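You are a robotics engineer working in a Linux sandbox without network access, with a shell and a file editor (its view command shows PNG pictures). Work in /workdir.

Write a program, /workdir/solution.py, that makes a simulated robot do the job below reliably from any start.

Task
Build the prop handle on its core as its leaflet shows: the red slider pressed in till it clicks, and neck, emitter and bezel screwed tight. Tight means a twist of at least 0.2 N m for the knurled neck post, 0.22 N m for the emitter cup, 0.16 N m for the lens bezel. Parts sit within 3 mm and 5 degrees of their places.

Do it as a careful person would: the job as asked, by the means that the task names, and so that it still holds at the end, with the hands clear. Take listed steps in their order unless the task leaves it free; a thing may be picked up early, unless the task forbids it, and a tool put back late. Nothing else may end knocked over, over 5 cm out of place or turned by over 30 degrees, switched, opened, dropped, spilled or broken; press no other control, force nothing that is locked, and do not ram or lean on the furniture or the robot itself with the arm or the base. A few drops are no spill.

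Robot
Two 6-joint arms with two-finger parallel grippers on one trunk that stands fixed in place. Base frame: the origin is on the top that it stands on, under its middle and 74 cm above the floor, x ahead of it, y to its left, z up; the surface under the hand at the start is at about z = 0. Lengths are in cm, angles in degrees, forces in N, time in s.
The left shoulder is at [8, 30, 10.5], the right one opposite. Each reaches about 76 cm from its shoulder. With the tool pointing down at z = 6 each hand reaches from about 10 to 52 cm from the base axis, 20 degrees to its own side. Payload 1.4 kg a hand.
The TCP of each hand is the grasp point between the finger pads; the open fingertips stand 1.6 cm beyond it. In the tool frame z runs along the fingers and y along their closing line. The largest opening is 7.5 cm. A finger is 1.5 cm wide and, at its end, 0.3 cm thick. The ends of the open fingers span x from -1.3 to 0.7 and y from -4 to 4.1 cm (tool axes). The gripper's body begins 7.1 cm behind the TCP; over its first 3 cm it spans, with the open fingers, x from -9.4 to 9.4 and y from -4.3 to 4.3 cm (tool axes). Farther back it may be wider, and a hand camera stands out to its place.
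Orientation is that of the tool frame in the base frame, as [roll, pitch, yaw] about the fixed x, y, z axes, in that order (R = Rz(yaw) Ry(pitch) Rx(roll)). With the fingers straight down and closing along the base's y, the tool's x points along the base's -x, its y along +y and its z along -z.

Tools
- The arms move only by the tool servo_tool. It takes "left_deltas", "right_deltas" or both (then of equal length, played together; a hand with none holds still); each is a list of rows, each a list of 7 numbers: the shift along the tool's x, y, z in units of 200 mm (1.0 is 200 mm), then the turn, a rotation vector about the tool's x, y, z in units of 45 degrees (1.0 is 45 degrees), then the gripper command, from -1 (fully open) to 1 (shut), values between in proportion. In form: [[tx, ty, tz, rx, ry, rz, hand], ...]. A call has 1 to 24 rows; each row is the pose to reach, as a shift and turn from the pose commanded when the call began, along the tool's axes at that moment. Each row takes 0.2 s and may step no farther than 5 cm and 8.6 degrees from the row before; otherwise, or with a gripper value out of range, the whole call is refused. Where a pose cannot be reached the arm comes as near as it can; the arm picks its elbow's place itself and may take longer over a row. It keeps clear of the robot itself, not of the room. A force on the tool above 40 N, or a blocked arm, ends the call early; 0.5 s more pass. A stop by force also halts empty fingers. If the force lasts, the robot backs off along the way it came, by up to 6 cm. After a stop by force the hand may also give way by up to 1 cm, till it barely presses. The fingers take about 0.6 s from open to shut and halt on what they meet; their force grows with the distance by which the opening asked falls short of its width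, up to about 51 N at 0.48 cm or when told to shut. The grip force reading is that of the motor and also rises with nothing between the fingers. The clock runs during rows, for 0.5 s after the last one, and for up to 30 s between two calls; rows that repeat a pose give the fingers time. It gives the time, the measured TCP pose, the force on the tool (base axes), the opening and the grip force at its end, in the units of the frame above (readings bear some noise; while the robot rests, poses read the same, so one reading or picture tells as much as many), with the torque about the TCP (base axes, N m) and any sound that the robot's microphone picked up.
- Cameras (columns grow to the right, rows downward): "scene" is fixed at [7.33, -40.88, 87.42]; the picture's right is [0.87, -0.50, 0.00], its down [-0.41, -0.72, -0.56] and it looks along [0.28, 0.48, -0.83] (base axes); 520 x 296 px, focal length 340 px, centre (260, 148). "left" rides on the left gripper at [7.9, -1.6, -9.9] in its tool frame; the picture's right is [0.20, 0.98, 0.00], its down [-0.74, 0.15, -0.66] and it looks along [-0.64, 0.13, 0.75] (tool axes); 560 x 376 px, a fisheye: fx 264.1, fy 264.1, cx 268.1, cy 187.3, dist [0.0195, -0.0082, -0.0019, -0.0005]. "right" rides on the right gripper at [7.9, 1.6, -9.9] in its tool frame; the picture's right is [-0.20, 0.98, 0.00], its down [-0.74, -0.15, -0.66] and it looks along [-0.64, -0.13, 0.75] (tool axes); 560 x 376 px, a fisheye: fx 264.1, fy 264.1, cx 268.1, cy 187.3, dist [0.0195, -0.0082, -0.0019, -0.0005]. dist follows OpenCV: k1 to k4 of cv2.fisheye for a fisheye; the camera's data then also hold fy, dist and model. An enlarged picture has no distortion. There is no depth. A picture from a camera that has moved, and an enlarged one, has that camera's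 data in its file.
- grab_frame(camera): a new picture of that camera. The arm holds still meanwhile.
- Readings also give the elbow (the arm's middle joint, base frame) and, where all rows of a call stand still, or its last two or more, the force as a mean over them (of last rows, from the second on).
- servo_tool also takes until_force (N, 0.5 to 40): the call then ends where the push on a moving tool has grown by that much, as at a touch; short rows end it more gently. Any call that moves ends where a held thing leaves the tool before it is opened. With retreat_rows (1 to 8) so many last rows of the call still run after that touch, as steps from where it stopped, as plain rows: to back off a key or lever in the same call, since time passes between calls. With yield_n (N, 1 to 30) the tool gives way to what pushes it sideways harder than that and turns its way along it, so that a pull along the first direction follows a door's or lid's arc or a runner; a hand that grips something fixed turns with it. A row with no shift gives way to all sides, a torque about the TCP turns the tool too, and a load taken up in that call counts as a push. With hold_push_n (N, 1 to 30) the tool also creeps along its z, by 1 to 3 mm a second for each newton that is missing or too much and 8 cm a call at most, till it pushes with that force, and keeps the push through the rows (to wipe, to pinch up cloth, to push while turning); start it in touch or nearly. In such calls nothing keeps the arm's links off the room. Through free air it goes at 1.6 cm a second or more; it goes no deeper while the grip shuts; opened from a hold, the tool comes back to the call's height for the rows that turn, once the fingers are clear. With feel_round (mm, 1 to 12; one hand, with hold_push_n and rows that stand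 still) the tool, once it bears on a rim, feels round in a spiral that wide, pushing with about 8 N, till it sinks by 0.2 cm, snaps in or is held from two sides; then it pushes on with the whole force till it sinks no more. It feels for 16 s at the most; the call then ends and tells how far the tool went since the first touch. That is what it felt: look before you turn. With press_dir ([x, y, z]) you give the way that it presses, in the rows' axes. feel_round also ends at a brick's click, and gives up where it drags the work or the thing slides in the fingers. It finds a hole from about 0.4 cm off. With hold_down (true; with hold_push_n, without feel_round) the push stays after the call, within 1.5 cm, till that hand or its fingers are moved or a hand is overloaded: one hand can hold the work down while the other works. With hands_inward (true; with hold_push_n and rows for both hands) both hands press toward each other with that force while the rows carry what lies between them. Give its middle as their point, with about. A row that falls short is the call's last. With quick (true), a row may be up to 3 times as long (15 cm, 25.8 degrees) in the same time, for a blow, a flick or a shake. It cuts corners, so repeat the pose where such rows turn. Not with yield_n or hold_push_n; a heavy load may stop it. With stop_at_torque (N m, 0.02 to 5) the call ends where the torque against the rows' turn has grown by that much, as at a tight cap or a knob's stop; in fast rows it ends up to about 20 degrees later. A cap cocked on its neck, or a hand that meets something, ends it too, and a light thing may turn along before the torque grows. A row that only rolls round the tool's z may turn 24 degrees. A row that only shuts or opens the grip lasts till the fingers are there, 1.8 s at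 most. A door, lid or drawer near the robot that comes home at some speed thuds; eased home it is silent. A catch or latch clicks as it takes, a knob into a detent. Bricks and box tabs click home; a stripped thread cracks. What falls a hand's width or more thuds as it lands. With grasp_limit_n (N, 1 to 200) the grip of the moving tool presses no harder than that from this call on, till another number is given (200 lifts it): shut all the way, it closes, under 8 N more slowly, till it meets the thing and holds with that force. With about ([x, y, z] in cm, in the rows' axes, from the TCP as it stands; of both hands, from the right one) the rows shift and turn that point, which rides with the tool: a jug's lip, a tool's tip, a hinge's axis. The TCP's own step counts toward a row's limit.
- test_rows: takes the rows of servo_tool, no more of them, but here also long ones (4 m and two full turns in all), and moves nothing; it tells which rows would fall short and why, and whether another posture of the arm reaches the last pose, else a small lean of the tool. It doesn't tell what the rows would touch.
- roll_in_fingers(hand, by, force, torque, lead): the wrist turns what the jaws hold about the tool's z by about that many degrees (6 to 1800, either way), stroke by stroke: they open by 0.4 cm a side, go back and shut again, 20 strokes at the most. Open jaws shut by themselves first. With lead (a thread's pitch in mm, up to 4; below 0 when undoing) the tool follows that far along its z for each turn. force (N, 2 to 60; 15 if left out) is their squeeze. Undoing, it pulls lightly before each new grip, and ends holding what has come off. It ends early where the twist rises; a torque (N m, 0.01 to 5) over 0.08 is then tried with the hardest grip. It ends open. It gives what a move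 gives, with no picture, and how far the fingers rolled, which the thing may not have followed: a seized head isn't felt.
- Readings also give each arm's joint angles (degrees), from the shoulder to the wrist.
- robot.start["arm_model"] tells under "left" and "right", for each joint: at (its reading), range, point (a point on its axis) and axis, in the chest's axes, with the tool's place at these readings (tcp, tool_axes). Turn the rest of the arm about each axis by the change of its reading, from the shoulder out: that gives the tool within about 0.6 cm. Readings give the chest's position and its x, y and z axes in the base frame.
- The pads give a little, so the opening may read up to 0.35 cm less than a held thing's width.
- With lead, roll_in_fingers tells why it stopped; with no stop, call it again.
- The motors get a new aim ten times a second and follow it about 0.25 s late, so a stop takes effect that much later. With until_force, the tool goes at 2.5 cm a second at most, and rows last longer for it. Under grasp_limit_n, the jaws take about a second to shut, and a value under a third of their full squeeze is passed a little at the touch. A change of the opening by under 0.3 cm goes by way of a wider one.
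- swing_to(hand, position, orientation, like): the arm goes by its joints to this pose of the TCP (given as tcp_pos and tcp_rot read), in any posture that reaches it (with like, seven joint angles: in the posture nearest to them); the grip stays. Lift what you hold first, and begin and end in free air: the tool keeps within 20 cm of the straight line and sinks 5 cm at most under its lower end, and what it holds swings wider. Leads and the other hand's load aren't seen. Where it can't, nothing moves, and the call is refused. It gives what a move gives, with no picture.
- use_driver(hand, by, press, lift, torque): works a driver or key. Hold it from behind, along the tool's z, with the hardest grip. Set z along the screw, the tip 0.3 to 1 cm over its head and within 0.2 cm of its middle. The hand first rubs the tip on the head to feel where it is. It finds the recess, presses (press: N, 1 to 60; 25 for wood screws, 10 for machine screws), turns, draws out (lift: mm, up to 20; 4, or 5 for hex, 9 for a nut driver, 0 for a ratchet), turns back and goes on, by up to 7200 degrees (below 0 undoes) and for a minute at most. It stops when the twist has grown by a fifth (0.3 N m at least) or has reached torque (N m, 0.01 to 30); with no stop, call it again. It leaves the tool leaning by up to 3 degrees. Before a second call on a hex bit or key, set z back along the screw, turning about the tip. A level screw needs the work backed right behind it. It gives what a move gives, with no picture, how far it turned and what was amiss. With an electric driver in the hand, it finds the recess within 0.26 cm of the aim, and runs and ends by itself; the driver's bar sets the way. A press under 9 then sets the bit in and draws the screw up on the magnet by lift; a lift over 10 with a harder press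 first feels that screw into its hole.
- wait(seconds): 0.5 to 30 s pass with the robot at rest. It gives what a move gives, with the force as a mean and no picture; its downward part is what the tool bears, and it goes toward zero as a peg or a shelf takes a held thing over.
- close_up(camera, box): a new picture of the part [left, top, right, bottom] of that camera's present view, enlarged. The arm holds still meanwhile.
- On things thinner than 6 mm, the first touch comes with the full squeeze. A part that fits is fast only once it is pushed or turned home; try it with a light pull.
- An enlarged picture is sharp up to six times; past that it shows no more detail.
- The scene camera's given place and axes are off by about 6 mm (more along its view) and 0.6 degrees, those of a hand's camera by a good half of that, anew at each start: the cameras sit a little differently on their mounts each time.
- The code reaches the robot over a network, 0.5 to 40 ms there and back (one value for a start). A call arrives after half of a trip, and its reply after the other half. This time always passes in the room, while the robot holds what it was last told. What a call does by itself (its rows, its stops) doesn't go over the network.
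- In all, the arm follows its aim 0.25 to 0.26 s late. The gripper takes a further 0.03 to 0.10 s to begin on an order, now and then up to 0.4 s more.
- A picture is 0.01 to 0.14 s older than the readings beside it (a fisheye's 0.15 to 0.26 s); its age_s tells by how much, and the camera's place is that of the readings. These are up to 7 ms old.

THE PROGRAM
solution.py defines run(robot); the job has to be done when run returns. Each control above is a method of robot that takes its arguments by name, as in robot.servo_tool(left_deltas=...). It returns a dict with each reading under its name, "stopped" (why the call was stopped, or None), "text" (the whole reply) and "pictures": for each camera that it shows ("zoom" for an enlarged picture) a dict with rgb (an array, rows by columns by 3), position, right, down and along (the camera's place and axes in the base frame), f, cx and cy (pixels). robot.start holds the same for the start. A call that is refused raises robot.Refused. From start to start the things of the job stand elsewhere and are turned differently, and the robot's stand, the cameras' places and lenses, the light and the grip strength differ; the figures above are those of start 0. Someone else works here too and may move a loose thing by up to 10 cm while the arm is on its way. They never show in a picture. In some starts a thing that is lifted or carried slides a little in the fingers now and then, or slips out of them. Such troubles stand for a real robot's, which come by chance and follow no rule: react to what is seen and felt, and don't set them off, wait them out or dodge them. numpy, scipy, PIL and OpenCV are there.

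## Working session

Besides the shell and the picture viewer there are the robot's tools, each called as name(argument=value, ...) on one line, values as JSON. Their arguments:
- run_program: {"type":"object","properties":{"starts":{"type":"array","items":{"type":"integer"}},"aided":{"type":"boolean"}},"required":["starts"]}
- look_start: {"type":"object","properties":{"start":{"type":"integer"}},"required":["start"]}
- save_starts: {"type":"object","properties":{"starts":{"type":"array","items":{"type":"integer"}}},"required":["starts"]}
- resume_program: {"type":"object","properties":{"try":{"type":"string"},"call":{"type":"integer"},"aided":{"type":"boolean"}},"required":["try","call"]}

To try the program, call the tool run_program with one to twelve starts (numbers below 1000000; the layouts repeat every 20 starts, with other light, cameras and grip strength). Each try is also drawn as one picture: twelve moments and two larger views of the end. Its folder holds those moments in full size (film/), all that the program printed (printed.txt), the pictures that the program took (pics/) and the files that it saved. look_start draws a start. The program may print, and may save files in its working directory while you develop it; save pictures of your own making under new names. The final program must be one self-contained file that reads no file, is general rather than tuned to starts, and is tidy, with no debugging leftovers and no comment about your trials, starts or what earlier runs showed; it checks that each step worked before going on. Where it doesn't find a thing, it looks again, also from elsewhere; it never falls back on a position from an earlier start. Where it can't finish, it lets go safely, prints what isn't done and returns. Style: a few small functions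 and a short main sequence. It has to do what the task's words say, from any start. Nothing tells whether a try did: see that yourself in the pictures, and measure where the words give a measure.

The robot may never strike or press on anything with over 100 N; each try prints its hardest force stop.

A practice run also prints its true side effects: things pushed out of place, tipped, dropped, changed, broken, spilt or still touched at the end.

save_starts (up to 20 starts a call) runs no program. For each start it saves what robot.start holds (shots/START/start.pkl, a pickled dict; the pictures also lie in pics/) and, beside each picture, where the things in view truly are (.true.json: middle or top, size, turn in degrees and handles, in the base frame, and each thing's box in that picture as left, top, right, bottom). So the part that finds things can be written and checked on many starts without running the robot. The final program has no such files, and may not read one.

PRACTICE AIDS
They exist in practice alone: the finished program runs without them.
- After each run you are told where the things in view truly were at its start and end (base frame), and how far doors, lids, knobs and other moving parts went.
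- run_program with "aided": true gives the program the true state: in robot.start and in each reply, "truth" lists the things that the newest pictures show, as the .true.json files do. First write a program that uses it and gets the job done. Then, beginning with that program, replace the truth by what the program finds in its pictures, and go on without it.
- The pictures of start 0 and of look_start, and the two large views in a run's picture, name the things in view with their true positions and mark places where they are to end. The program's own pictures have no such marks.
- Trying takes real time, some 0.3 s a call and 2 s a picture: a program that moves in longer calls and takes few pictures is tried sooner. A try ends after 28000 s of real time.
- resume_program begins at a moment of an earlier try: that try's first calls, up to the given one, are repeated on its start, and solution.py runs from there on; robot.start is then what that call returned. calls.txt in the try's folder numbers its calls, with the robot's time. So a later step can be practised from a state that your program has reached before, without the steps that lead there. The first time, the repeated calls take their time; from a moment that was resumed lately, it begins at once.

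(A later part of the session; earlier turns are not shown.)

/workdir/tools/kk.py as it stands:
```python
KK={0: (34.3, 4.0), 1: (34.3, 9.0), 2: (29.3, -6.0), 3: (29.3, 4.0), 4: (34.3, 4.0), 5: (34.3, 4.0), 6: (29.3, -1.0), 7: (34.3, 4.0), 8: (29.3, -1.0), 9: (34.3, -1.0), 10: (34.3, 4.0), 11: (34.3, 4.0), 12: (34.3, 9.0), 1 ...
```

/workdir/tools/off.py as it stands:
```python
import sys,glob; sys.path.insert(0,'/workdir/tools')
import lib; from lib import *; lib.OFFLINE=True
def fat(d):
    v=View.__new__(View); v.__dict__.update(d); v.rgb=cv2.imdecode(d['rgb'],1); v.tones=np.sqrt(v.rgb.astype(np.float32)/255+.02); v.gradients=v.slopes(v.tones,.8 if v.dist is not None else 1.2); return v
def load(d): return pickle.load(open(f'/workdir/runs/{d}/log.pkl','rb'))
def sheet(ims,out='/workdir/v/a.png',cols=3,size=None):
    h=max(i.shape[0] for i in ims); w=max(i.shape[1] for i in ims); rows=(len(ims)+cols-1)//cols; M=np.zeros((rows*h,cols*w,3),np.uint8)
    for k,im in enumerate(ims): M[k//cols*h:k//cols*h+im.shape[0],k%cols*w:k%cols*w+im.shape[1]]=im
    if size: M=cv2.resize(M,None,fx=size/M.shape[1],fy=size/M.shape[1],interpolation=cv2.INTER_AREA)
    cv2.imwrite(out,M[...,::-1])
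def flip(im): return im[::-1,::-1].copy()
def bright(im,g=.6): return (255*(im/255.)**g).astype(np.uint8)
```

```bash
cd /workdir; cat tools/dbg.py exp/e10.py tools/build.sh tools/plan2.py; ls runs | tail -30
```

```text
# ======== development hooks
import pickle, time, os
np.set_printoptions(precision=2,suppress=True,linewidth=200)
LOG=[]; NFIT=[0]; TAG=['']; NCALL=[0]
def draw(view,bodies,blockers=(),col=(255,0,255),im=None,scale=1):
    if im is None: im=cv2.resize(view.rgb,None,fx=scale,fy=scale,interpolation=cv2.INTER_CUBIC)
    for u in outline(view,bodies,blockers,5/scale)[1]: cv2.circle(im,tuple(np.round(((u+.5)*scale-.5)*16).astype(int)),10,col,-1,shift=4)
    return im
def slim(v):
    w=copy.copy(v); w.rgb=cv2.imencode('.png',v.rgb)[1]; w.tones=w.gradients=None; return w.__dict__
def bslim(bs): return [(b.name,b.T.copy()) for b in bs if hasattr(b,'name')]
_init=Fit.__init__
def _fit(self,views,bodies,origin,C,blockers=(),*a,**k):
    t=time.process_time(); _init(self,views,bodies,origin,C,blockers,*a,**k)
    if OFFLINE: return
    os.makedirs('fits',exist_ok=True); n=NFIT[0]; NFIT[0]+=1
    ims=[draw(v,self.moved(self.x),blockers) for v in views]; h=max(i.shape[0] for i in ims)
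    im=np.hstack([np.pad(i if i.shape[0]==296 else i[::-1,::-1],((0,h-i.shape[0]),(0,0),(0,0))) for i in ims])[...,::-1].copy()
    name=bodies[0].name if len(bodies)==1 else f'{len(bodies)} bodies'
    cv2.putText(im,f'{n} c{NCALL[0]} {TAG[0]} {name} s={self.score:.2f}',(3,14),0,.5,(0,255,255),1); cv2.imwrite(f'fits/{n:03d}.jpg',im)
    pickle.dump(dict(views=[slim(v) for v in views],bodies=bslim(bodies),origin=origin,C=C,blockers=bslim(blockers),x=self.x,score=self.score),open(f'fits/{n:03d}.pkl','wb'))
    TRACE(f'fit {n} {name} s={self.score:.2f} x={self.x[:3]} {np.degrees(self.x[3:])} cpu {time.process_time()-t:.1f}')
Fit.__init__=_fit
OFFLINE=False
def TRACE(*a):
    with open('trace.txt','a') as f: print(f'[{NCALL[0]}]',*a,file=f)
def say(*a): print(*a); TRACE(*a)
class Spy:
    def __init__(s,robot): s.robot=robot; s.start=robot.start; s.Refused=robot.Refused; s.last=robot.start; s.truth={}
    def __getattr__(s,k):
        f=getattr(s.robot,k)
        def g(**kw):
            NCALL[0]+=1; r=f(**kw)
            if r.get('truth'): s.truth=r['truth']
            if 'time' in r and 'left_tcp_pos' in r:
                s.last=r; n='left' if 'left_deltas' in kw or kw.get('hand')=='left' else 'right'
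                extra=[l for l in r['text'].split('\n') if not l.startswith(('left_','right_','time','chest')) and 'joints allow' not in l]
                TRACE(k,n[0],len(kw.get(n+'_deltas',())),{a:b for a,b in kw.items() if 'deltas' not in a} or '','t',r['time'],'p',r[n+'_tcp_pos'],'F',r[n+'_contact_force'],'M',r[n+'_moment'],'gap',r[n+'_finger_gap'],r[n+'_finger_force'],'|',r['stopped'] or '',' '.join(extra)[:400])
            return r
        return g
def save(): pickle.dump(LOG,open('log.pkl','wb'))
import base64,zlib
def truth(robot,name,near):
    ts=robot.truth; ts=ts['things'] if isinstance(ts,dict) and 'things' in ts else ts
    ts=[t for t in ts if name.split()[0] in t['name'] and not (name=='lens' and 'bezel' in t['name'])]
    if ts: t=min(ts,key=lambda t:np.linalg.norm(np.array(t['centre'])-near)); return (t['centre'],t['yaw'],t['tilt'])
def wrap(cls,name,after=None,before=None):
    f=getattr(cls,name)
    def g(self,*a,**k):
        b=before(self,*a,**k) if before else None
        t=time.process_time(); r=f(self,*a,**k)
        if after: after(self,r,b,time.process_time()-t,*a,**k)
        return r
    setattr(cls,name,g)
def _meas(w,r,b,dt,arm,point,doubt):
    P=arm.T@arm.load.T; x=twist_between(b,P); tr=truth(w.robot,arm.load.name,point)
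    TRACE('MEASURE',arm.load.name,'seen',r,'change',x[:3],np.degrees(x[3:]),'at',P[:3,3]-w.kit.stack[0].p,'tilt',round(angle(P[:3,2],UP),1),tr or '')
wrap(Workshop,'measure',_meas,lambda w,arm,*a:arm.T@arm.load.T)
wrap(Workshop,'plan',lambda w,r,b,dt,part,*a:TRACE('NOPLAN',part.name,part.p,round(dt,1)) if r is None else TRACE('CHOOSE',part.name,r[0].name,'heading',round(heading_of(part.T@r[1])),'lean',round(180-angle(r[1][:3,2],UP)),'cpu',round(dt,1)))
wrap(Workshop,'travel',lambda w,r,b,dt,arm,goal,**k:TRACE('TRAVEL',arm.name,goal[:3,3],round(heading_of(goal)),'cpu',round(dt,1)))
wrap(Workshop,'lead_down',lambda w,r,b,dt,arm,seat,*a:TRACE('DOWN',arm.load.name,(arm.T@arm.load.T)[:3,3]-seat[:3,3],a))
wrap(Workshop,'check_seat',lambda w,r,b,dt,arm,**k:TRACE('SEAT',w.kit.stack[-1].name,round(heading_of(w.kit.stack[-1].T),1),truth(w.robot,w.kit.stack[-1].name,w.kit.stack[-1].p) or ''))
wrap(Workshop,'set_down',lambda w,r,b,dt,arm:TRACE('SETDOWN',arm.T[:3,3],'cpu',round(dt,1)))
wrap(Workshop,'pick',None,lambda w,arm,part,g:TRACE('PICK',part.name,arm.name,part.middle,'tilt',round(part.tilt),'heading',round(heading_of(part.T@g)),'slant',round(angle((part.T@g)[:3,2],-UP)),'lean',round(180-angle(g[:3,2],UP))))
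def things(w,eye,point,keys,r=7):
    eye.look(point,r); ts=w.robot.truth; ts=ts['things'] if isinstance(ts,dict) and 'things' in ts else ts
    TRACE('TRUTH',[(t['name'],t['centre'],t['yaw'],t['tilt']) for t in ts if any(k in t['name'] for k in keys)])
_rec=recognise
def recognise(view,name,spot,kit,blockers,guess=None):
    global OFFLINE
    was,OFFLINE=OFFLINE,True; t=time.process_time(); p=_rec(view,name,spot,kit,blockers,guess); OFFLINE=was
    if not was:
        os.makedirs('rec',exist_ok=True); pickle.dump(dict(view=slim(view),name=name,spot=spot,K=kit.board.p[:2],parts=bslim([q for q in kit.parts if q is not guess]),guess=guess and guess.T,blockers=bslim(blockers),stack=bslim(kit.stack)),open(f'rec/{NCALL[0]:04d}.pkl','wb'))
        cv2.imwrite(f'rec/{NCALL[0]:04d}.jpg',draw(view,[p] if p else [body('peg',spot-2*UP)],blockers)[::-1,::-1,::-1])
        TRACE('RECOGNISE',name,spot,p and (p.middle,round(angle(p.T[:3,2],UP))),'cpu',round(time.process_time()-t,1))
    return p
wrap(Arm,'servo',lambda a,r,b,dt,commands,**k:LOG.append(dict(n=NCALL[0],side=a.side,cmd=inverse(commands[-1],a.side),q=a.q,F=a.force,M=a.moment,stopped=r['stopped'],opt=k,T=a.T,gap=a.gap)))
def dump(w,extra=None):
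    B=lambda bs:[(b.name,b.T,b.loose) for b in bs]
    d=dict(K=w.kit.board.p[:2],parts=B(w.kit.parts),stack=B(w.kit.stack),n=NCALL[0],extra=extra,worker=w.arms.index(w.worker),arms=[])
    for a in w.arms:
        e={k:v for k,v in a.__dict__.items() if k not in('robot','fisheye','model','load')}
        e['fish']={k:v for k,v in a.fisheye.__dict__.items() if k not in('rgb','tones','gradients')}; e['model']=a.model.__dict__; d['arms'].append(e)
    os.makedirs('ck',exist_ok=True); pickle.dump(d,open(f'ck/{NCALL[0]:04d}_{extra}.pkl','wb'))
def undump(robot,d):
    def B(l):
        out=[Body(n,SHAPES[n],T) for n,T,_ in l]
        for b,x in zip(out,l): b.loose=x[2]
        return out
    arms=[]
    for e in d['arms']:
        a=Arm.__new__(Arm); a.__dict__.update(e); a.robot=robot; a.fisheye=View.__new__(View); a.fisheye.__dict__.update(e['fish'])
        a.model=Calibration.__new__(Calibration); a.model.__dict__.update(e['model']); a.load=None; a.barred=e.get('barred',[]); arms.append(a)
    global Arm_
    init=Arm.__init__; it=iter(arms); Arm.__init__=lambda s,*a:s.__dict__.update(next(it).__dict__); w=Workshop(robot); Arm.__init__=init
    w.kit=Kit(d['K']); w.kit.parts,w.kit.stack=B(d['parts']),B(d['stack']); NCALL[0]=d['n']; w.worker=w.arms[d['worker']]
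    for a in w.arms: w.kit.bases[a.side].T[:2,3]=apply(a.model.stand(a.model.x),w.kit.bases[a.side].p)[:2]
    return w

import re
START=int((re.findall(r'start(\d+)',os.getcwd()) or [-1])[-1])
DROPS={}; TURNS={}; SLIPS={}
CK=None; UPTO=20
#CONFIG
_run=run
def print(*a,**k):
    import builtins; builtins.print(*a,**k)
    if not k: TRACE('SAY',*a)
say=print
def run(robot):
    robot=Spy(robot); TRACE('cwd',os.getcwd(),START); drops=list(DROPS.get(START,())); rnd=np.random.default_rng(abs(START))
    wrap(Workshop,'tighten',lambda w,r,b,dt,a,*k:TRACE('TIGHT',r,k[-1]))
    def before(w,name,z): TAG[0]=name; TRACE('MOUNT',name,robot.last['time'],'cpu',round(time.process_time()),'wall',round(time.time()-T0)); dump(w,name.split()[0])
    def after(w,r,b,dt,name,z):
        if robot.truth and name in SCREWED: things(w,w.other(w.worker),w.kit.stack[0].p+(z-6)*UP,('belt','housing',name),14)
    T0=time.time(); wrap(Workshop,'mount',after,before)
    _travel=Workshop.travel
    def travel(w,arm,goal,**k):
        if arm.load and arm.load.name in drops:
            drops.remove(arm.load.name); way=route(arm,goal,w.around(arm),arm.load); arm.follow(way[:max(1,int(len(way)*rnd.uniform(.05,.55)))]); arm.grip(arm.gap+1); arm.grip(0)
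            raise Trouble(f'test drop of the {arm.load.name} at {arm.T[:3,3]}')
        return _travel(w,arm,goal,**k)
    Workshop.travel=travel
    turns=dict(TURNS.get(START,{})); _leave=Workshop.leave; slips=list(SLIPS.get(START,())); _down=Workshop.lead_down
    def leave(w,arm,seat):
        if arm.load.name in turns:
            P=arm.T@arm.load.T; arm.follow([P@pose(R=rot(2,turns.pop(arm.load.name)))@inv(arm.load.T)],turn=3,rest=2); say('test turn')
        return _leave(w,arm,seat)
    def down(w,arm,seat,*a):
        _down(w,arm,seat,*a)
        if arm.load.name in slips: slips.remove(arm.load.name); raise Trouble('test trouble after leading down')
    Workshop.leave=leave; Workshop.lead_down=down
    global UPTO
    if isinstance(UPTO,dict): UPTO=UPTO[START]
    try:
        if CK:
            w=undump(robot,pickle.loads(zlib.decompress(base64.b64decode(CK))))
            for step in LEAFLET[len(w.kit.stack)-1:UPTO]: w.mount(*step)
            for arm in w.arms: w.park(arm)
        elif UPTO<20:
            w=Workshop(robot); w.survey()
            for step in LEAFLET[:UPTO]: w.mount(*step)
        else: _run(robot)
    except Exception:
        import traceback; say(traceback.format_exc()[-600:])
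    robot.grab_frame(camera='scene'); TRACE('END',robot.last['time'],'cpu',round(time.process_time()),'wall',round(time.time()-T0))
#!/bin/bash
# usage: build.sh [experiment.py]
cd /workdir; cat src/*.py tools/dbg.py > tools/lib.py; cat tools/lib.py $1 > solution.py; python3 -m py_compile solution.py
import sys; sys.path.insert(0,'/workdir/tools')
from off import *
from kk import KK
class R: pass
r=R(); r.start=pickle.load(open('/workdir/shots/0/start.pkl','rb')); lib.TRACE=lambda *a:None
def setup(K,name):
    w=Workshop(r); w.kit=kit=Kit(np.array(K))
    for n,z in LEAFLET:
        part=next((p for p in kit.parts if p.name==n),None)
        if part: kit.parts.remove(part)
        w.seat,w.entry=kit.seat(n,z)
        if n==name: return w
        kit.stack.append(Body(n,SHAPES[n],w.seat))
def chain(w,part):
    out=[]; kit=w.kit
    for w.mishaps in range(6):
        way=w.plan(part)
        if way: return out+[f'OK {way[0].name[0]} lean {180-angle(way[1][:3,2],UP):.0f} slant {angle((part.T@way[1])[:3,2],-UP):.0f}']
        places=kit.free_places()
        for arm,g in grasps(w.arms,kit,part,range(-180,180,5),[0] if part.name in CLOCKED else [0,-12,12],45 if part.tilt>135 else 0,w.mishaps):
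            if any(placings(arm,kit,part.at(inv(g)),places,0)): break
        else: return out+['NO GRASP']
        out.append(f'[h{heading_of(part.T@g):.0f} s{angle((part.T@g)[:3,2],-UP):.0f} k{np.degrees(np.arcsin(g[2,1])):.0f}]'); ways=list(placings(arm,kit,squared(part.at(inv(g)),g),places,w.mishaps,True))
        put=next((p for p in ways[:30] if w.plan(settled(p,kit))),ways[0]); part=settled(put,kit); out.append(f'{arm.name[0]}>{part.middle[:2].round()} t{put.tilt:.0f}')
    return out+['LOOP']
if __name__=='__main__':
  if sys.argv[1]=='true':
    import json
    for s in range(20):
        d={}
        for f in glob.glob(f'/workdir/shots/{s}/**/*.true.json',recursive=True):
            t=json.load(open(f)); t=t['things'] if isinstance(t,dict) and 'things' in t else t
            for x in t:
                for k,n in (('lamp','lamp'),('green','lens')):
                    if k in x['name']: d[n]=x
        for n,x in d.items():
            w=setup(KK[s],n); c=np.array(x['centre']); c[2]=w.kit.ground(c); t=time.time()
            print(s,n,c,chain(w,resting(n,rot(2,x['yaw'])@rot(1,x['tilt']),c)),round(time.time()-t),flush=True)
  else:
    rng=np.random.default_rng(int(sys.argv[1]))
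    for i in range(int(sys.argv[2])):
        K=KK[rng.integers(20)]; n=rng.choice(sys.argv[3].split(',')); w=setup(K,n); tilt=rng.choice(eval(sys.argv[4]))
        if n in TWO_SIDED: tilt=0
        if n=='slider': tilt=90
        while True:
            c=np.array([rng.uniform(11,52),rng.uniform(-46,K[1]+12),0]); c[2]=w.kit.ground(c); p=resting(n,rot(2,rng.uniform(0,360))@rot(1,tilt),c)
            if w.kit.ground(c,2)==w.kit.ground(c,-2) and all(o.clearance(np.array([[*c+3*UP,2.8],[*c+1.5*UP,1.4]]),0)>=0 for o in w.kit.obstacles(w.kit.board)): break
        t=time.time(); print(K,n,tilt,c.round(),chain(w,p),round(time.time()-t),flush=True)
034_start69
034_start81
034_start82
035_start6
036_start28
036_start46
037_start6
038_start46
039_start85
039_start86
039_start88
039_start94
040_start46
040_start94
041_start41
041_start42
041_start46
041_start94
042_start102
042_start114
042_start116
042_start117
042_start118
042_start119
043_start1
043_start12
043_start13
043_start15
043_start3
043_start7
```

```bash
cd /workdir; for s in 12 1 3 13; do echo "== $s"; grep -E "SAY|PICK|NOPLAN|CHOOSE|RECOGNISE|SETDOWN" runs/043_start$s/trace.txt | grep -vE "ring|spacer|collar|RECOGNISE.*None" | tail -n 60 | cut -c1-200; done
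```

```text
== 12
[396] NOPLAN housing [39.9  47.18  2.95] 0.1
[396] NOPLAN housing [40.49 18.08  2.95] 0.1
[396] NOPLAN housing [15.82 -8.05  1.75] 0.1
[396] NOPLAN housing [40.09 34.57  2.95] 0.1
[396] NOPLAN housing [40.02 40.92  2.95] 0.1
[396] NOPLAN housing [46.5  15.02  2.95] 0.1
[396] NOPLAN housing [43.52 14.91  2.95] 0.1
[396] NOPLAN housing [28.46  4.39  2.95] 0.1
[396] NOPLAN housing [18.95 -8.01  1.75] 0.1
[396] NOPLAN housing [ 15.79 -11.06   1.75] 0.1
[396] NOPLAN housing [40.1  31.37  2.95] 0.1
[396] NOPLAN housing [42.93 47.13  2.95] 0.1
[396] NOPLAN housing [49.37 21.6   2.95] 0.1
[396] NOPLAN housing [49.19 28.12  2.95] 0.1
[396] NOPLAN housing [46.   43.97  2.95] 0.1
[396] NOPLAN housing [19.05 -1.97  1.75] 0.1
[396] NOPLAN housing [49.08 37.68  2.95] 0.1
[396] NOPLAN housing [49.09 34.53  2.95] 0.1
[396] NOPLAN housing [45.95 47.08  2.95] 0.1
[396] NOPLAN housing [19.1   1.06  1.75] 0.1
[396] NOPLAN housing [40.56  1.84  2.95] 0.1
[402] SETDOWN [24.97  3.97  7.84] cpu 7.0
[402] SAY Mishap: no grasp fits the housing as it lay.
[405] RECOGNISE housing [25.87  0.94  1.3 ] (array([26.41,  2.69,  3.  ]), 90) cpu 23.5
[405] NOPLAN housing [27.6   0.95  3.01] 0.1
[405] SAY Mishap: no grasp fits the housing as it lay.
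[408] RECOGNISE housing [26.58  0.74  1.3 ] (array([26.42,  2.67,  3.01]), 90) cpu 22.1
[408] NOPLAN housing [27.61  0.94  3.02] 0.2
[408] SAY Mishap: no grasp fits the housing as it lay.
[417] RECOGNISE housing [26.97  2.96  1.3 ] (array([26.19,  2.83,  3.02]), 88) cpu 20.3
[417] NOPLAN housing [27.39  1.11  2.95] 0.1
[417] SAY Mishap: no grasp fits the housing as it lay.
[433] RECOGNISE housing [26.38  0.77  1.3 ] (array([26.39,  2.75,  2.94]), 90) cpu 21.9
[433] NOPLAN housing [27.58  1.02  2.94] 0.1
[433] SAY Mishap: no grasp fits the housing as it lay.
[436] RECOGNISE housing [24.68  0.68  1.3 ] (array([26.43,  2.7 ,  2.91]), 90) cpu 19.5
[436] NOPLAN housing [27.62  0.97  2.92] 0.1
[436] SAY Mishap: no grasp fits the housing as it lay.
[439] RECOGNISE housing [24.98  0.28  1.3 ] (array([26.41,  2.78,  3.  ]), 90) cpu 18.4
[439] NOPLAN housing [27.6   1.05  3.01] 0.1
[439] SAY Mishap: no grasp fits the housing as it lay.
[442] RECOGNISE housing [24.61  0.56  1.3 ] (array([24.06,  5.38,  5.23]), 139) cpu 18.5
[442] NOPLAN housing [24.93  4.31  6.82] 0.0
[442] PICK housing left [24.06  5.38  5.23] tilt 139 heading -45 slant 30 lean 110
[446] RECOGNISE housing [24.06  5.38  5.23] (array([26.41,  2.77,  3.01]), 90) cpu 17.8
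[446] SAY Mishap: the housing lies otherwise than it seemed.
[446] NOPLAN housing [27.6   1.04  3.02] 0.1
[446] SAY Mishap: no grasp fits the housing as it lay.
[450] RECOGNISE housing [26.97  1.01  1.3 ] (array([26.42,  2.78,  3.01]), 90) cpu 18.6
[450] NOPLAN housing [27.61  1.05  3.02] 0.1
[450] SAY Mishap: no grasp fits the housing as it lay.
[454] RECOGNISE housing [26.88  0.53  1.3 ] (array([26.44,  2.74,  3.03]), 90) cpu 18.3
[454] NOPLAN housing [27.62  1.01  3.04] 0.1
[454] SAY Mishap: no grasp fits the housing as it lay.
[458] RECOGNISE housing [27.53  0.36  1.3 ] (array([26.35,  2.72,  3.02]), 90) cpu 17.9
[458] NOPLAN housing [27.54  0.99  3.03] 0.1
[458] SAY Mishap: no grasp fits the housing as it lay.
[462] RECOGNISE housing [30.02 -1.04  1.3 ] (array([26.43,  2.67,  3.01]), 90) cpu 18.5
[462] NOPLAN housing [27.62  0.94  3.02] 0.1
[462] SAY Mishap: no grasp fits the housing as it lay.
== 1
[504] NOPLAN neck [38.85  3.12  2.6 ] 0.1
[504] PICK neck right [40.58  5.37  2.  ] tilt 102 heading 52 slant 8 lean 110
[507] RECOGNISE neck [40.58  5.37  2.  ] (array([40.26,  5.13,  2.33]), 104) cpu 5.6
[513] NOPLAN neck [13.78 -2.54  1.34] 0.1
[513] NOPLAN neck [13.75 -5.58  1.34] 0.1
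[513] NOPLAN neck [13.84  0.5   1.34] 0.1
[513] NOPLAN neck [13.9   3.53  1.34] 0.1
[513] CHOOSE neck right heading 102 lean 60 cpu 0.1
[519] SETDOWN [13.67 -7.21  6.52] cpu 3.4
[519] SAY Mishap: no grasp fits the neck as it lay.
[522] RECOGNISE neck [14.27 -7.98  0.1 ] (array([13.1 , -6.32,  1.46]), 88) cpu 5.4
[522] NOPLAN neck [13.7  -9.16  1.37] 0.1
[522] PICK neck right [13.1  -6.32  1.46] tilt 88 heading 102 slant 3 lean 85
[525] RECOGNISE neck [13.1  -6.32  1.46] (array([13.17, -6.4 ,  1.52]), 90) cpu 5.8
[531] NOPLAN neck [13.75 -5.58  1.34] 0.1
[531] NOPLAN neck [13.78 -2.54  1.34] 0.1
[531] NOPLAN neck [13.84  0.5   1.34] 0.1
[531] CHOOSE neck right heading 102 lean 60 cpu 0.2
[536] SETDOWN [13.82 -6.9   6.42] cpu 1.3
[536] SAY Mishap: no grasp fits the neck as it lay.
[539] RECOGNISE neck [14.52 -6.56  0.1 ] (array([13.6, -5.3,  1. ]), 102) cpu 5.1
[539] NOPLAN neck [14.22 -8.07  1.6 ] 0.1
[539] PICK neck right [13.6 -5.3  1. ] tilt 102 heading 102 slant 3 lean 100
[542] RECOGNISE neck [13.6 -5.3  1. ] (array([13.56, -5.49,  1.18]), 104) cpu 5.9
[548] NOPLAN neck [13.9   3.53  1.34] 0.1
[548] NOPLAN neck [13.75 -5.58  1.34] 0.1
[548] NOPLAN neck [13.84  0.5   1.34] 0.1
[548] NOPLAN neck [13.78 -2.54  1.34] 0.1
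[548] CHOOSE neck right heading 98 lean 60 cpu 0.2
[553] SETDOWN [16.9  -4.16  6.34] cpu 1.6
[553] SAY Mishap: no grasp fits the neck as it lay.
[557] RECOGNISE neck [17.65 -3.42  0.1 ] (array([16.64, -4.01,  3.04]), 20) cpu 5.2
[557] CHOOSE neck right heading 164 lean 60 cpu 0.2
[558] PICK neck right [16.64 -4.01  3.04] tilt 20 heading 164 slant 41 lean 60
[561] RECOGNISE neck [16.64 -4.01  3.04] (array([16.98, -2.47,  1.16]), 104) cpu 5.3
[561] SAY Mishap: the neck lies otherwise than it seemed.
[561] NOPLAN neck [17.37 -5.26  1.85] 0.1
[561] PICK neck right [16.98 -2.47  1.16] tilt 104 heading 99 slant 6 lean 100
[566] RECOGNISE neck [16.98 -2.47  1.16] (array([16.94, -2.51,  1.22]), 104) cpu 5.6
[572] NOPLAN neck [13.75 -5.58  1.34] 0.1
[572] NOPLAN neck [16.81 -2.68  1.34] 0.1
[572] NOPLAN neck [16.78  0.36  1.34] 0.1
[572] CHOOSE neck right heading 102 lean 60 cpu 0.2
[577] SETDOWN [13.83 -7.    6.09] cpu 1.4
[577] SAY Mishap: no grasp fits the neck as it lay.
[580] RECOGNISE neck [14.7  -6.75  0.1 ] (array([13.78, -5.61,  1.03]), 102) cpu 5.2
[580] NOPLAN neck [14.55 -8.34  1.62] 0.1
[580] PICK neck right [13.78 -5.61  1.03] tilt 102 heading 106 slant 4 lean 105
[584] RECOGNISE neck [13.78 -5.61  1.03] (array([13.73, -5.7 ,  1.19]), 104) cpu 5.8
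[590] NOPLAN neck [13.84  0.49  1.34] 0.1
[590] NOPLAN neck [13.74 -5.59  1.34] 0.1
[590] CHOOSE neck right heading 102 lean 60 cpu 0.2
[595] SETDOWN [13.87 -7.12  6.26] cpu 1.4
[595] SAY Mishap: no grasp fits the neck as it lay.
[599] RECOGNISE neck [13.6  -7.88  0.1 ] (array([13.25, -5.86,  1.45]), 88) cpu 5.0
[599] CHOOSE neck right heading 102 lean 60 cpu 0.2
[600] PICK neck right [13.25 -5.86  1.45] tilt 88 heading 102 slant 28 lean 60
[604] RECOGNISE neck [13.25 -5.86  1.45] (array([13.25, -5.94,  1.45]), 90) cpu 6.0
[626] SAY Mishap: the neck has slipped from the fingers.
[629] SAY Stopped: the neck could not be mounted. Not mounted: neck, small fin, medium fin, large fin, cup, lamp, lens, bezel.
== 3
[399] NOPLAN slider [ 38.87 -30.03   1.9 ] 0.0
[399] PICK slider right [ 37.08 -29.82   1.93] tilt 89 heading -7 slant 4 lean 85
[402] RECOGNISE slider [ 37.08 -29.82   1.93] (array([ 37.03, -29.87,   1.94]), 89) cpu 6.0
[408] NOPLAN slider [ 39.7  -45.79   0.7 ] 0.0
[408] NOPLAN slider [ 39.85 -33.15   1.9 ] 0.0
[408] NOPLAN slider [ 42.72 -45.73   0.7 ] 0.0
[408] NOPLAN slider [ 45.85 -30.     1.9 ] 0.0
[408] NOPLAN slider [20.67  7.75  1.9 ] 0.0
[408] NOPLAN slider [ 42.85 -26.87   1.9 ] 0.0
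[408] NOPLAN slider [ 36.85 -33.17   1.9 ] 0.0
[408] NOPLAN slider [ 45.85 -33.12   1.9 ] 0.0
[408] NOPLAN slider [ 45.78 -42.55   0.7 ] 0.0
[408] NOPLAN slider [ 42.77 -42.6    0.7 ] 0.0
[408] NOPLAN slider [ 42.85 -33.13   1.9 ] 0.0
[408] NOPLAN slider [ 42.85 -30.     1.9 ] 0.0
[408] NOPLAN slider [ 45.81 -20.58   1.9 ] 0.0
[408] NOPLAN slider [45.65 -8.09  1.9 ] 0.0
[408] NOPLAN slider [ 45.7 -11.2   1.9] 0.0
[408] NOPLAN slider [ 39.75 -42.65   0.7 ] 0.0
[408] NOPLAN slider [ 48.76 -45.63   0.7 ] 0.0
[408] NOPLAN slider [ 48.79 -42.51   0.7 ] 0.0
[408] NOPLAN slider [ 33.85 -26.81   1.9 ] 0.0
[408] NOPLAN slider [ 36.85 -26.83   1.9 ] 0.0
[408] NOPLAN slider [ 39.85 -30.     1.9 ] 0.0
[408] NOPLAN slider [ 51.85 -33.1    1.9 ] 0.0
[408] CHOOSE slider left heading -114 lean 60 cpu 0.0
[415] SETDOWN [22.55  7.78  7.05] cpu 19.2
[415] SAY Mishap: no grasp fits the slider as it lay.
[417] SAY Mishap: the slider is not to be seen.
[423] RECOGNISE slider [23.7  9.3  1.3] (array([23.24,  9.31,  1.94]), 91) cpu 4.8
[423] CHOOSE slider left heading -114 lean 60 cpu 0.0
[425] PICK slider left [23.24  9.31  1.94] tilt 91 heading -114 slant 31 lean 60
[426] SAY Mishap: the left arm finds no free way.
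[426] CHOOSE slider left heading -114 lean 60 cpu 0.0
[426] PICK slider left [23.24  9.31  1.94] tilt 91 heading -114 slant 31 lean 60
[427] SAY Mishap: the left arm finds no free way.
[427] CHOOSE slider left heading -114 lean 60 cpu 0.0
[427] PICK slider left [23.24  9.31  1.94] tilt 91 heading -114 slant 31 lean 60
[428] SAY Mishap: the left arm finds no free way.
[428] CHOOSE slider left heading -114 lean 60 cpu 0.0
[428] PICK slider left [23.24  9.31  1.94] tilt 91 heading -114 slant 31 lean 60
[429] SAY Mishap: the left arm finds no free way.
[429] CHOOSE slider left heading -114 lean 60 cpu 0.0
[429] PICK slider left [23.24  9.31  1.94] tilt 91 heading -114 slant 31 lean 60
[430] SAY Mishap: the left arm finds no free way.
[430] CHOOSE slider left heading -114 lean 60 cpu 0.0
[431] PICK slider left [23.24  9.31  1.94] tilt 91 heading -114 slant 31 lean 60
[432] SAY Mishap: the left arm finds no free way.
[432] CHOOSE slider left heading -114 lean 60 cpu 0.0
[433] PICK slider left [23.24  9.31  1.94] tilt 91 heading -114 slant 31 lean 60
[434] SAY Mishap: the left arm finds no free way.
[434] CHOOSE slider left heading -114 lean 60 cpu 0.0
[435] PICK slider left [23.24  9.31  1.94] tilt 91 heading -114 slant 31 lean 60
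[436] SAY Mishap: the left arm finds no free way.
[436] CHOOSE slider left heading -114 lean 60 cpu 0.0
[437] PICK slider left [23.24  9.31  1.94] tilt 91 heading -114 slant 31 lean 60
[438] SAY Mishap: the left arm finds no free way.
[438] CHOOSE slider left heading -114 lean 60 cpu 0.0
[439] PICK slider left [23.24  9.31  1.94] tilt 91 heading -114 slant 31 lean 60
[440] SAY Mishap: the left arm finds no free way.
== 13
[42] RECOGNISE lamp [49.53 -6.31  1.3 ] (array([47.52, -6.89,  2.35]), 0) cpu 7.5
[43] RECOGNISE lens [17.88 11.01  0.1 ] (array([17.7 ,  9.85,  1.04]), 0) cpu 8.5
[49] RECOGNISE bezel [ 45.01 -20.34   1.3 ] (array([ 43.42, -19.61,   2.55]), 0) cpu 6.8
[337] CHOOSE housing left heading -18 lean 40 cpu 0.2
[337] PICK housing left [34.3  40.08  4.1 ] tilt 0 heading -18 slant 40 lean 40
[377] CHOOSE slider left heading -90 lean 40 cpu 0.1
[377] PICK slider left [42.1   3.08  3.  ] tilt 0 heading -90 slant 40 lean 40
[391] SAY Mishap: test drop of the slider at [37.21  7.63 20.19].
[405] RECOGNISE slider [38.7  1.8  1.3] (array([37.55,  2.65,  1.93]), 90) cpu 4.7
[405] NOPLAN slider [37.41  4.44  1.93] 0.0
[405] SAY Mishap: no grasp fits the slider as it lay.
[424] RECOGNISE slider [38.48  2.34  1.3 ] (array([37.48,  2.71,  1.93]), 89) cpu 6.3
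[424] NOPLAN slider [37.39  4.51  1.9 ] 0.0
[424] SAY Mishap: no grasp fits the slider as it lay.
[438] RECOGNISE slider [38.14  2.81  1.3 ] (array([37.47,  2.58,  1.92]), 89) cpu 5.8
[438] NOPLAN slider [37.37  4.38  1.91] 0.0
[438] SAY Mishap: no grasp fits the slider as it lay.
[447] RECOGNISE slider [38.7   1.05  1.3 ] (array([37.42,  2.71,  2.02]), 91) cpu 8.1
[447] NOPLAN slider [37.28  4.51  2.05] 0.0
[447] SAY Mishap: no grasp fits the slider as it lay.
[454] RECOGNISE slider [38.7  0.6  1.3] (array([37.43,  2.8 ,  2.05]), 91) cpu 5.6
[454] NOPLAN slider [37.3   4.59  2.07] 0.0
[454] SAY Mishap: no grasp fits the slider as it lay.
[460] RECOGNISE slider [38.4  0.9  1.3] (array([37.42,  2.55,  1.88]), 91) cpu 6.6
[460] NOPLAN slider [37.3   4.35  1.91] 0.0
[460] SAY Mishap: no grasp fits the slider as it lay.
[463] RECOGNISE slider [38.7   1.05  1.3 ] (array([37.46,  2.75,  1.91]), 91) cpu 7.3
[463] NOPLAN slider [37.33  4.54  1.93] 0.0
[463] SAY Mishap: no grasp fits the slider as it lay.
[494] RECOGNISE slider [38.3   2.77  1.3 ] (array([37.52,  2.59,  1.94]), 89) cpu 5.8
[494] NOPLAN slider [37.42  4.39  1.91] 0.0
[494] SAY Mishap: no grasp fits the slider as it lay.
[506] RECOGNISE slider [38.7  1.2  1.3] (array([37.39,  2.76,  2.04]), 91) cpu 5.7
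[506] NOPLAN slider [37.25  4.56  2.06] 0.0
[506] SAY Mishap: no grasp fits the slider as it lay.
[515] RECOGNISE slider [38.7  1.5  1.3] (array([37.28,  2.82,  2.03]), 91) cpu 5.3
[515] NOPLAN slider [37.13  4.61  2.06] 0.0
[515] SAY Mishap: no grasp fits the slider as it lay.
[532] RECOGNISE slider [38.4   1.35  1.3 ] (array([37.43,  2.59,  1.93]), 91) cpu 5.5
[532] NOPLAN slider [37.3   4.39  1.95] 0.0
[532] SAY Mishap: no grasp fits the slider as it lay.
[541] RECOGNISE slider [38.4  1.5  1.3] (array([37.42,  2.65,  1.93]), 91) cpu 5.7
[541] NOPLAN slider [37.28  4.45  1.96] 0.0
[541] SAY Mishap: no grasp fits the slider as it lay.
[544] RECOGNISE slider [39.    0.75  1.3 ] (array([37.42,  2.67,  1.96]), 90) cpu 5.7
[544] NOPLAN slider [37.29  4.46  1.97] 0.0
[544] SAY Mishap: no grasp fits the slider as it lay.
```

```bash
cd /workdir; cat /tmp/sub.py; export OMP_NUM_THREADS=1 OPENBLAS_NUM_THREADS=1; timeout 500 python3 tools/plan2.py true 2>&1 | grep -v "\['OK" ; cat tools/off.py | head -40; cat /tmp/bezplan.py; cat /tmp/l6.py
```

```text
def sub(f,a,b,n=1):
    f='/workdir/'+f; s=open(f).read(); assert a in s,(f,a); s=s.replace(a,b,n); open(f,'w').write(s)
9 lamp [ 34.3 -46.6   0. ] ['[h-10 s0 k-0]', 'r>[26.  0.] t90', 'OK r lean 55 slant 39'] 4
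import sys,glob; sys.path.insert(0,'/workdir/tools')
import lib; from lib import *; lib.OFFLINE=True
def fat(d):
    v=View.__new__(View); v.__dict__.update(d); v.rgb=cv2.imdecode(d['rgb'],1); v.tones=np.sqrt(v.rgb.astype(np.float32)/255+.02); v.gradients=v.slopes(v.tones,.8 if v.dist is not None else 1.2); return v
def load(d): return pickle.load(open(f'/workdir/runs/{d}/log.pkl','rb'))
def sheet(ims,out='/workdir/v/a.png',cols=3,size=None):
    h=max(i.shape[0] for i in ims); w=max(i.shape[1] for i in ims); rows=(len(ims)+cols-1)//cols; M=np.zeros((rows*h,cols*w,3),np.uint8)
    for k,im in enumerate(ims): M[k//cols*h:k//cols*h+im.shape[0],k%cols*w:k%cols*w+im.shape[1]]=im
    if size: M=cv2.resize(M,None,fx=size/M.shape[1],fy=size/M.shape[1],interpolation=cv2.INTER_AREA)
    cv2.imwrite(out,M[...,::-1])
def flip(im): return im[::-1,::-1].copy()
def bright(im,g=.6): return (255*(im/255.)**g).astype(np.uint8)
import sys; sys.path.insert(0,'/workdir/tools'); A=sys.argv[1:]; sys.argv=sys.argv[:1]
from plan2 import *
import re
fs=sorted(glob.glob('/workdir/runs/0[34]*/ck/*belt.pkl'))
for f in fs[int(A[0])::2]:
    d=pickle.load(open(f,'rb')); s=int(re.findall(r'start(\d+)',f)[0])
    Ts=[p[1] for p in d['parts'] if p[0]=='bezel']
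    if not Ts: print(s%20,f[14:28],'no bezel'); continue
    w=setup(d['K'],'bezel'); p=Body('bezel',SHAPES['bezel'],Ts[0])
    print(s%20,f[14:28],p.middle.round(1),round(p.tilt),chain(w,p),flush=True)
import sys; sys.path.insert(0,'/workdir/tools'); A=sys.argv[1:]; sys.argv=sys.argv[:1]
from plan2 import *
for f in sorted(glob.glob('/workdir/runs/0[34]*start[468]6/ck/*belt.pkl'))[int(A[0])::2]:
    d=pickle.load(open(f,'rb')); T=[p[1] for p in d['parts'] if p[0]=='bezel'][0]
    for dx in (-.6,-.3,0,.3):
        w=setup(d['K'],'bezel'); p=Body('bezel',SHAPES['bezel'],pose((dx,0,0))@T)
        for a,e in zip(w.arms,d['arms']): a.model.__dict__.update(e['model']); w.kit.bases[a.side].T[:2,3]=apply(a.model.stand(a.model.x),w.kit.bases[a.side].p)[:2]
        print(f[14:28],d['K'].round(1),p.middle.round(1),round(p.tilt),chain(w,p)[:1],flush=True)
```

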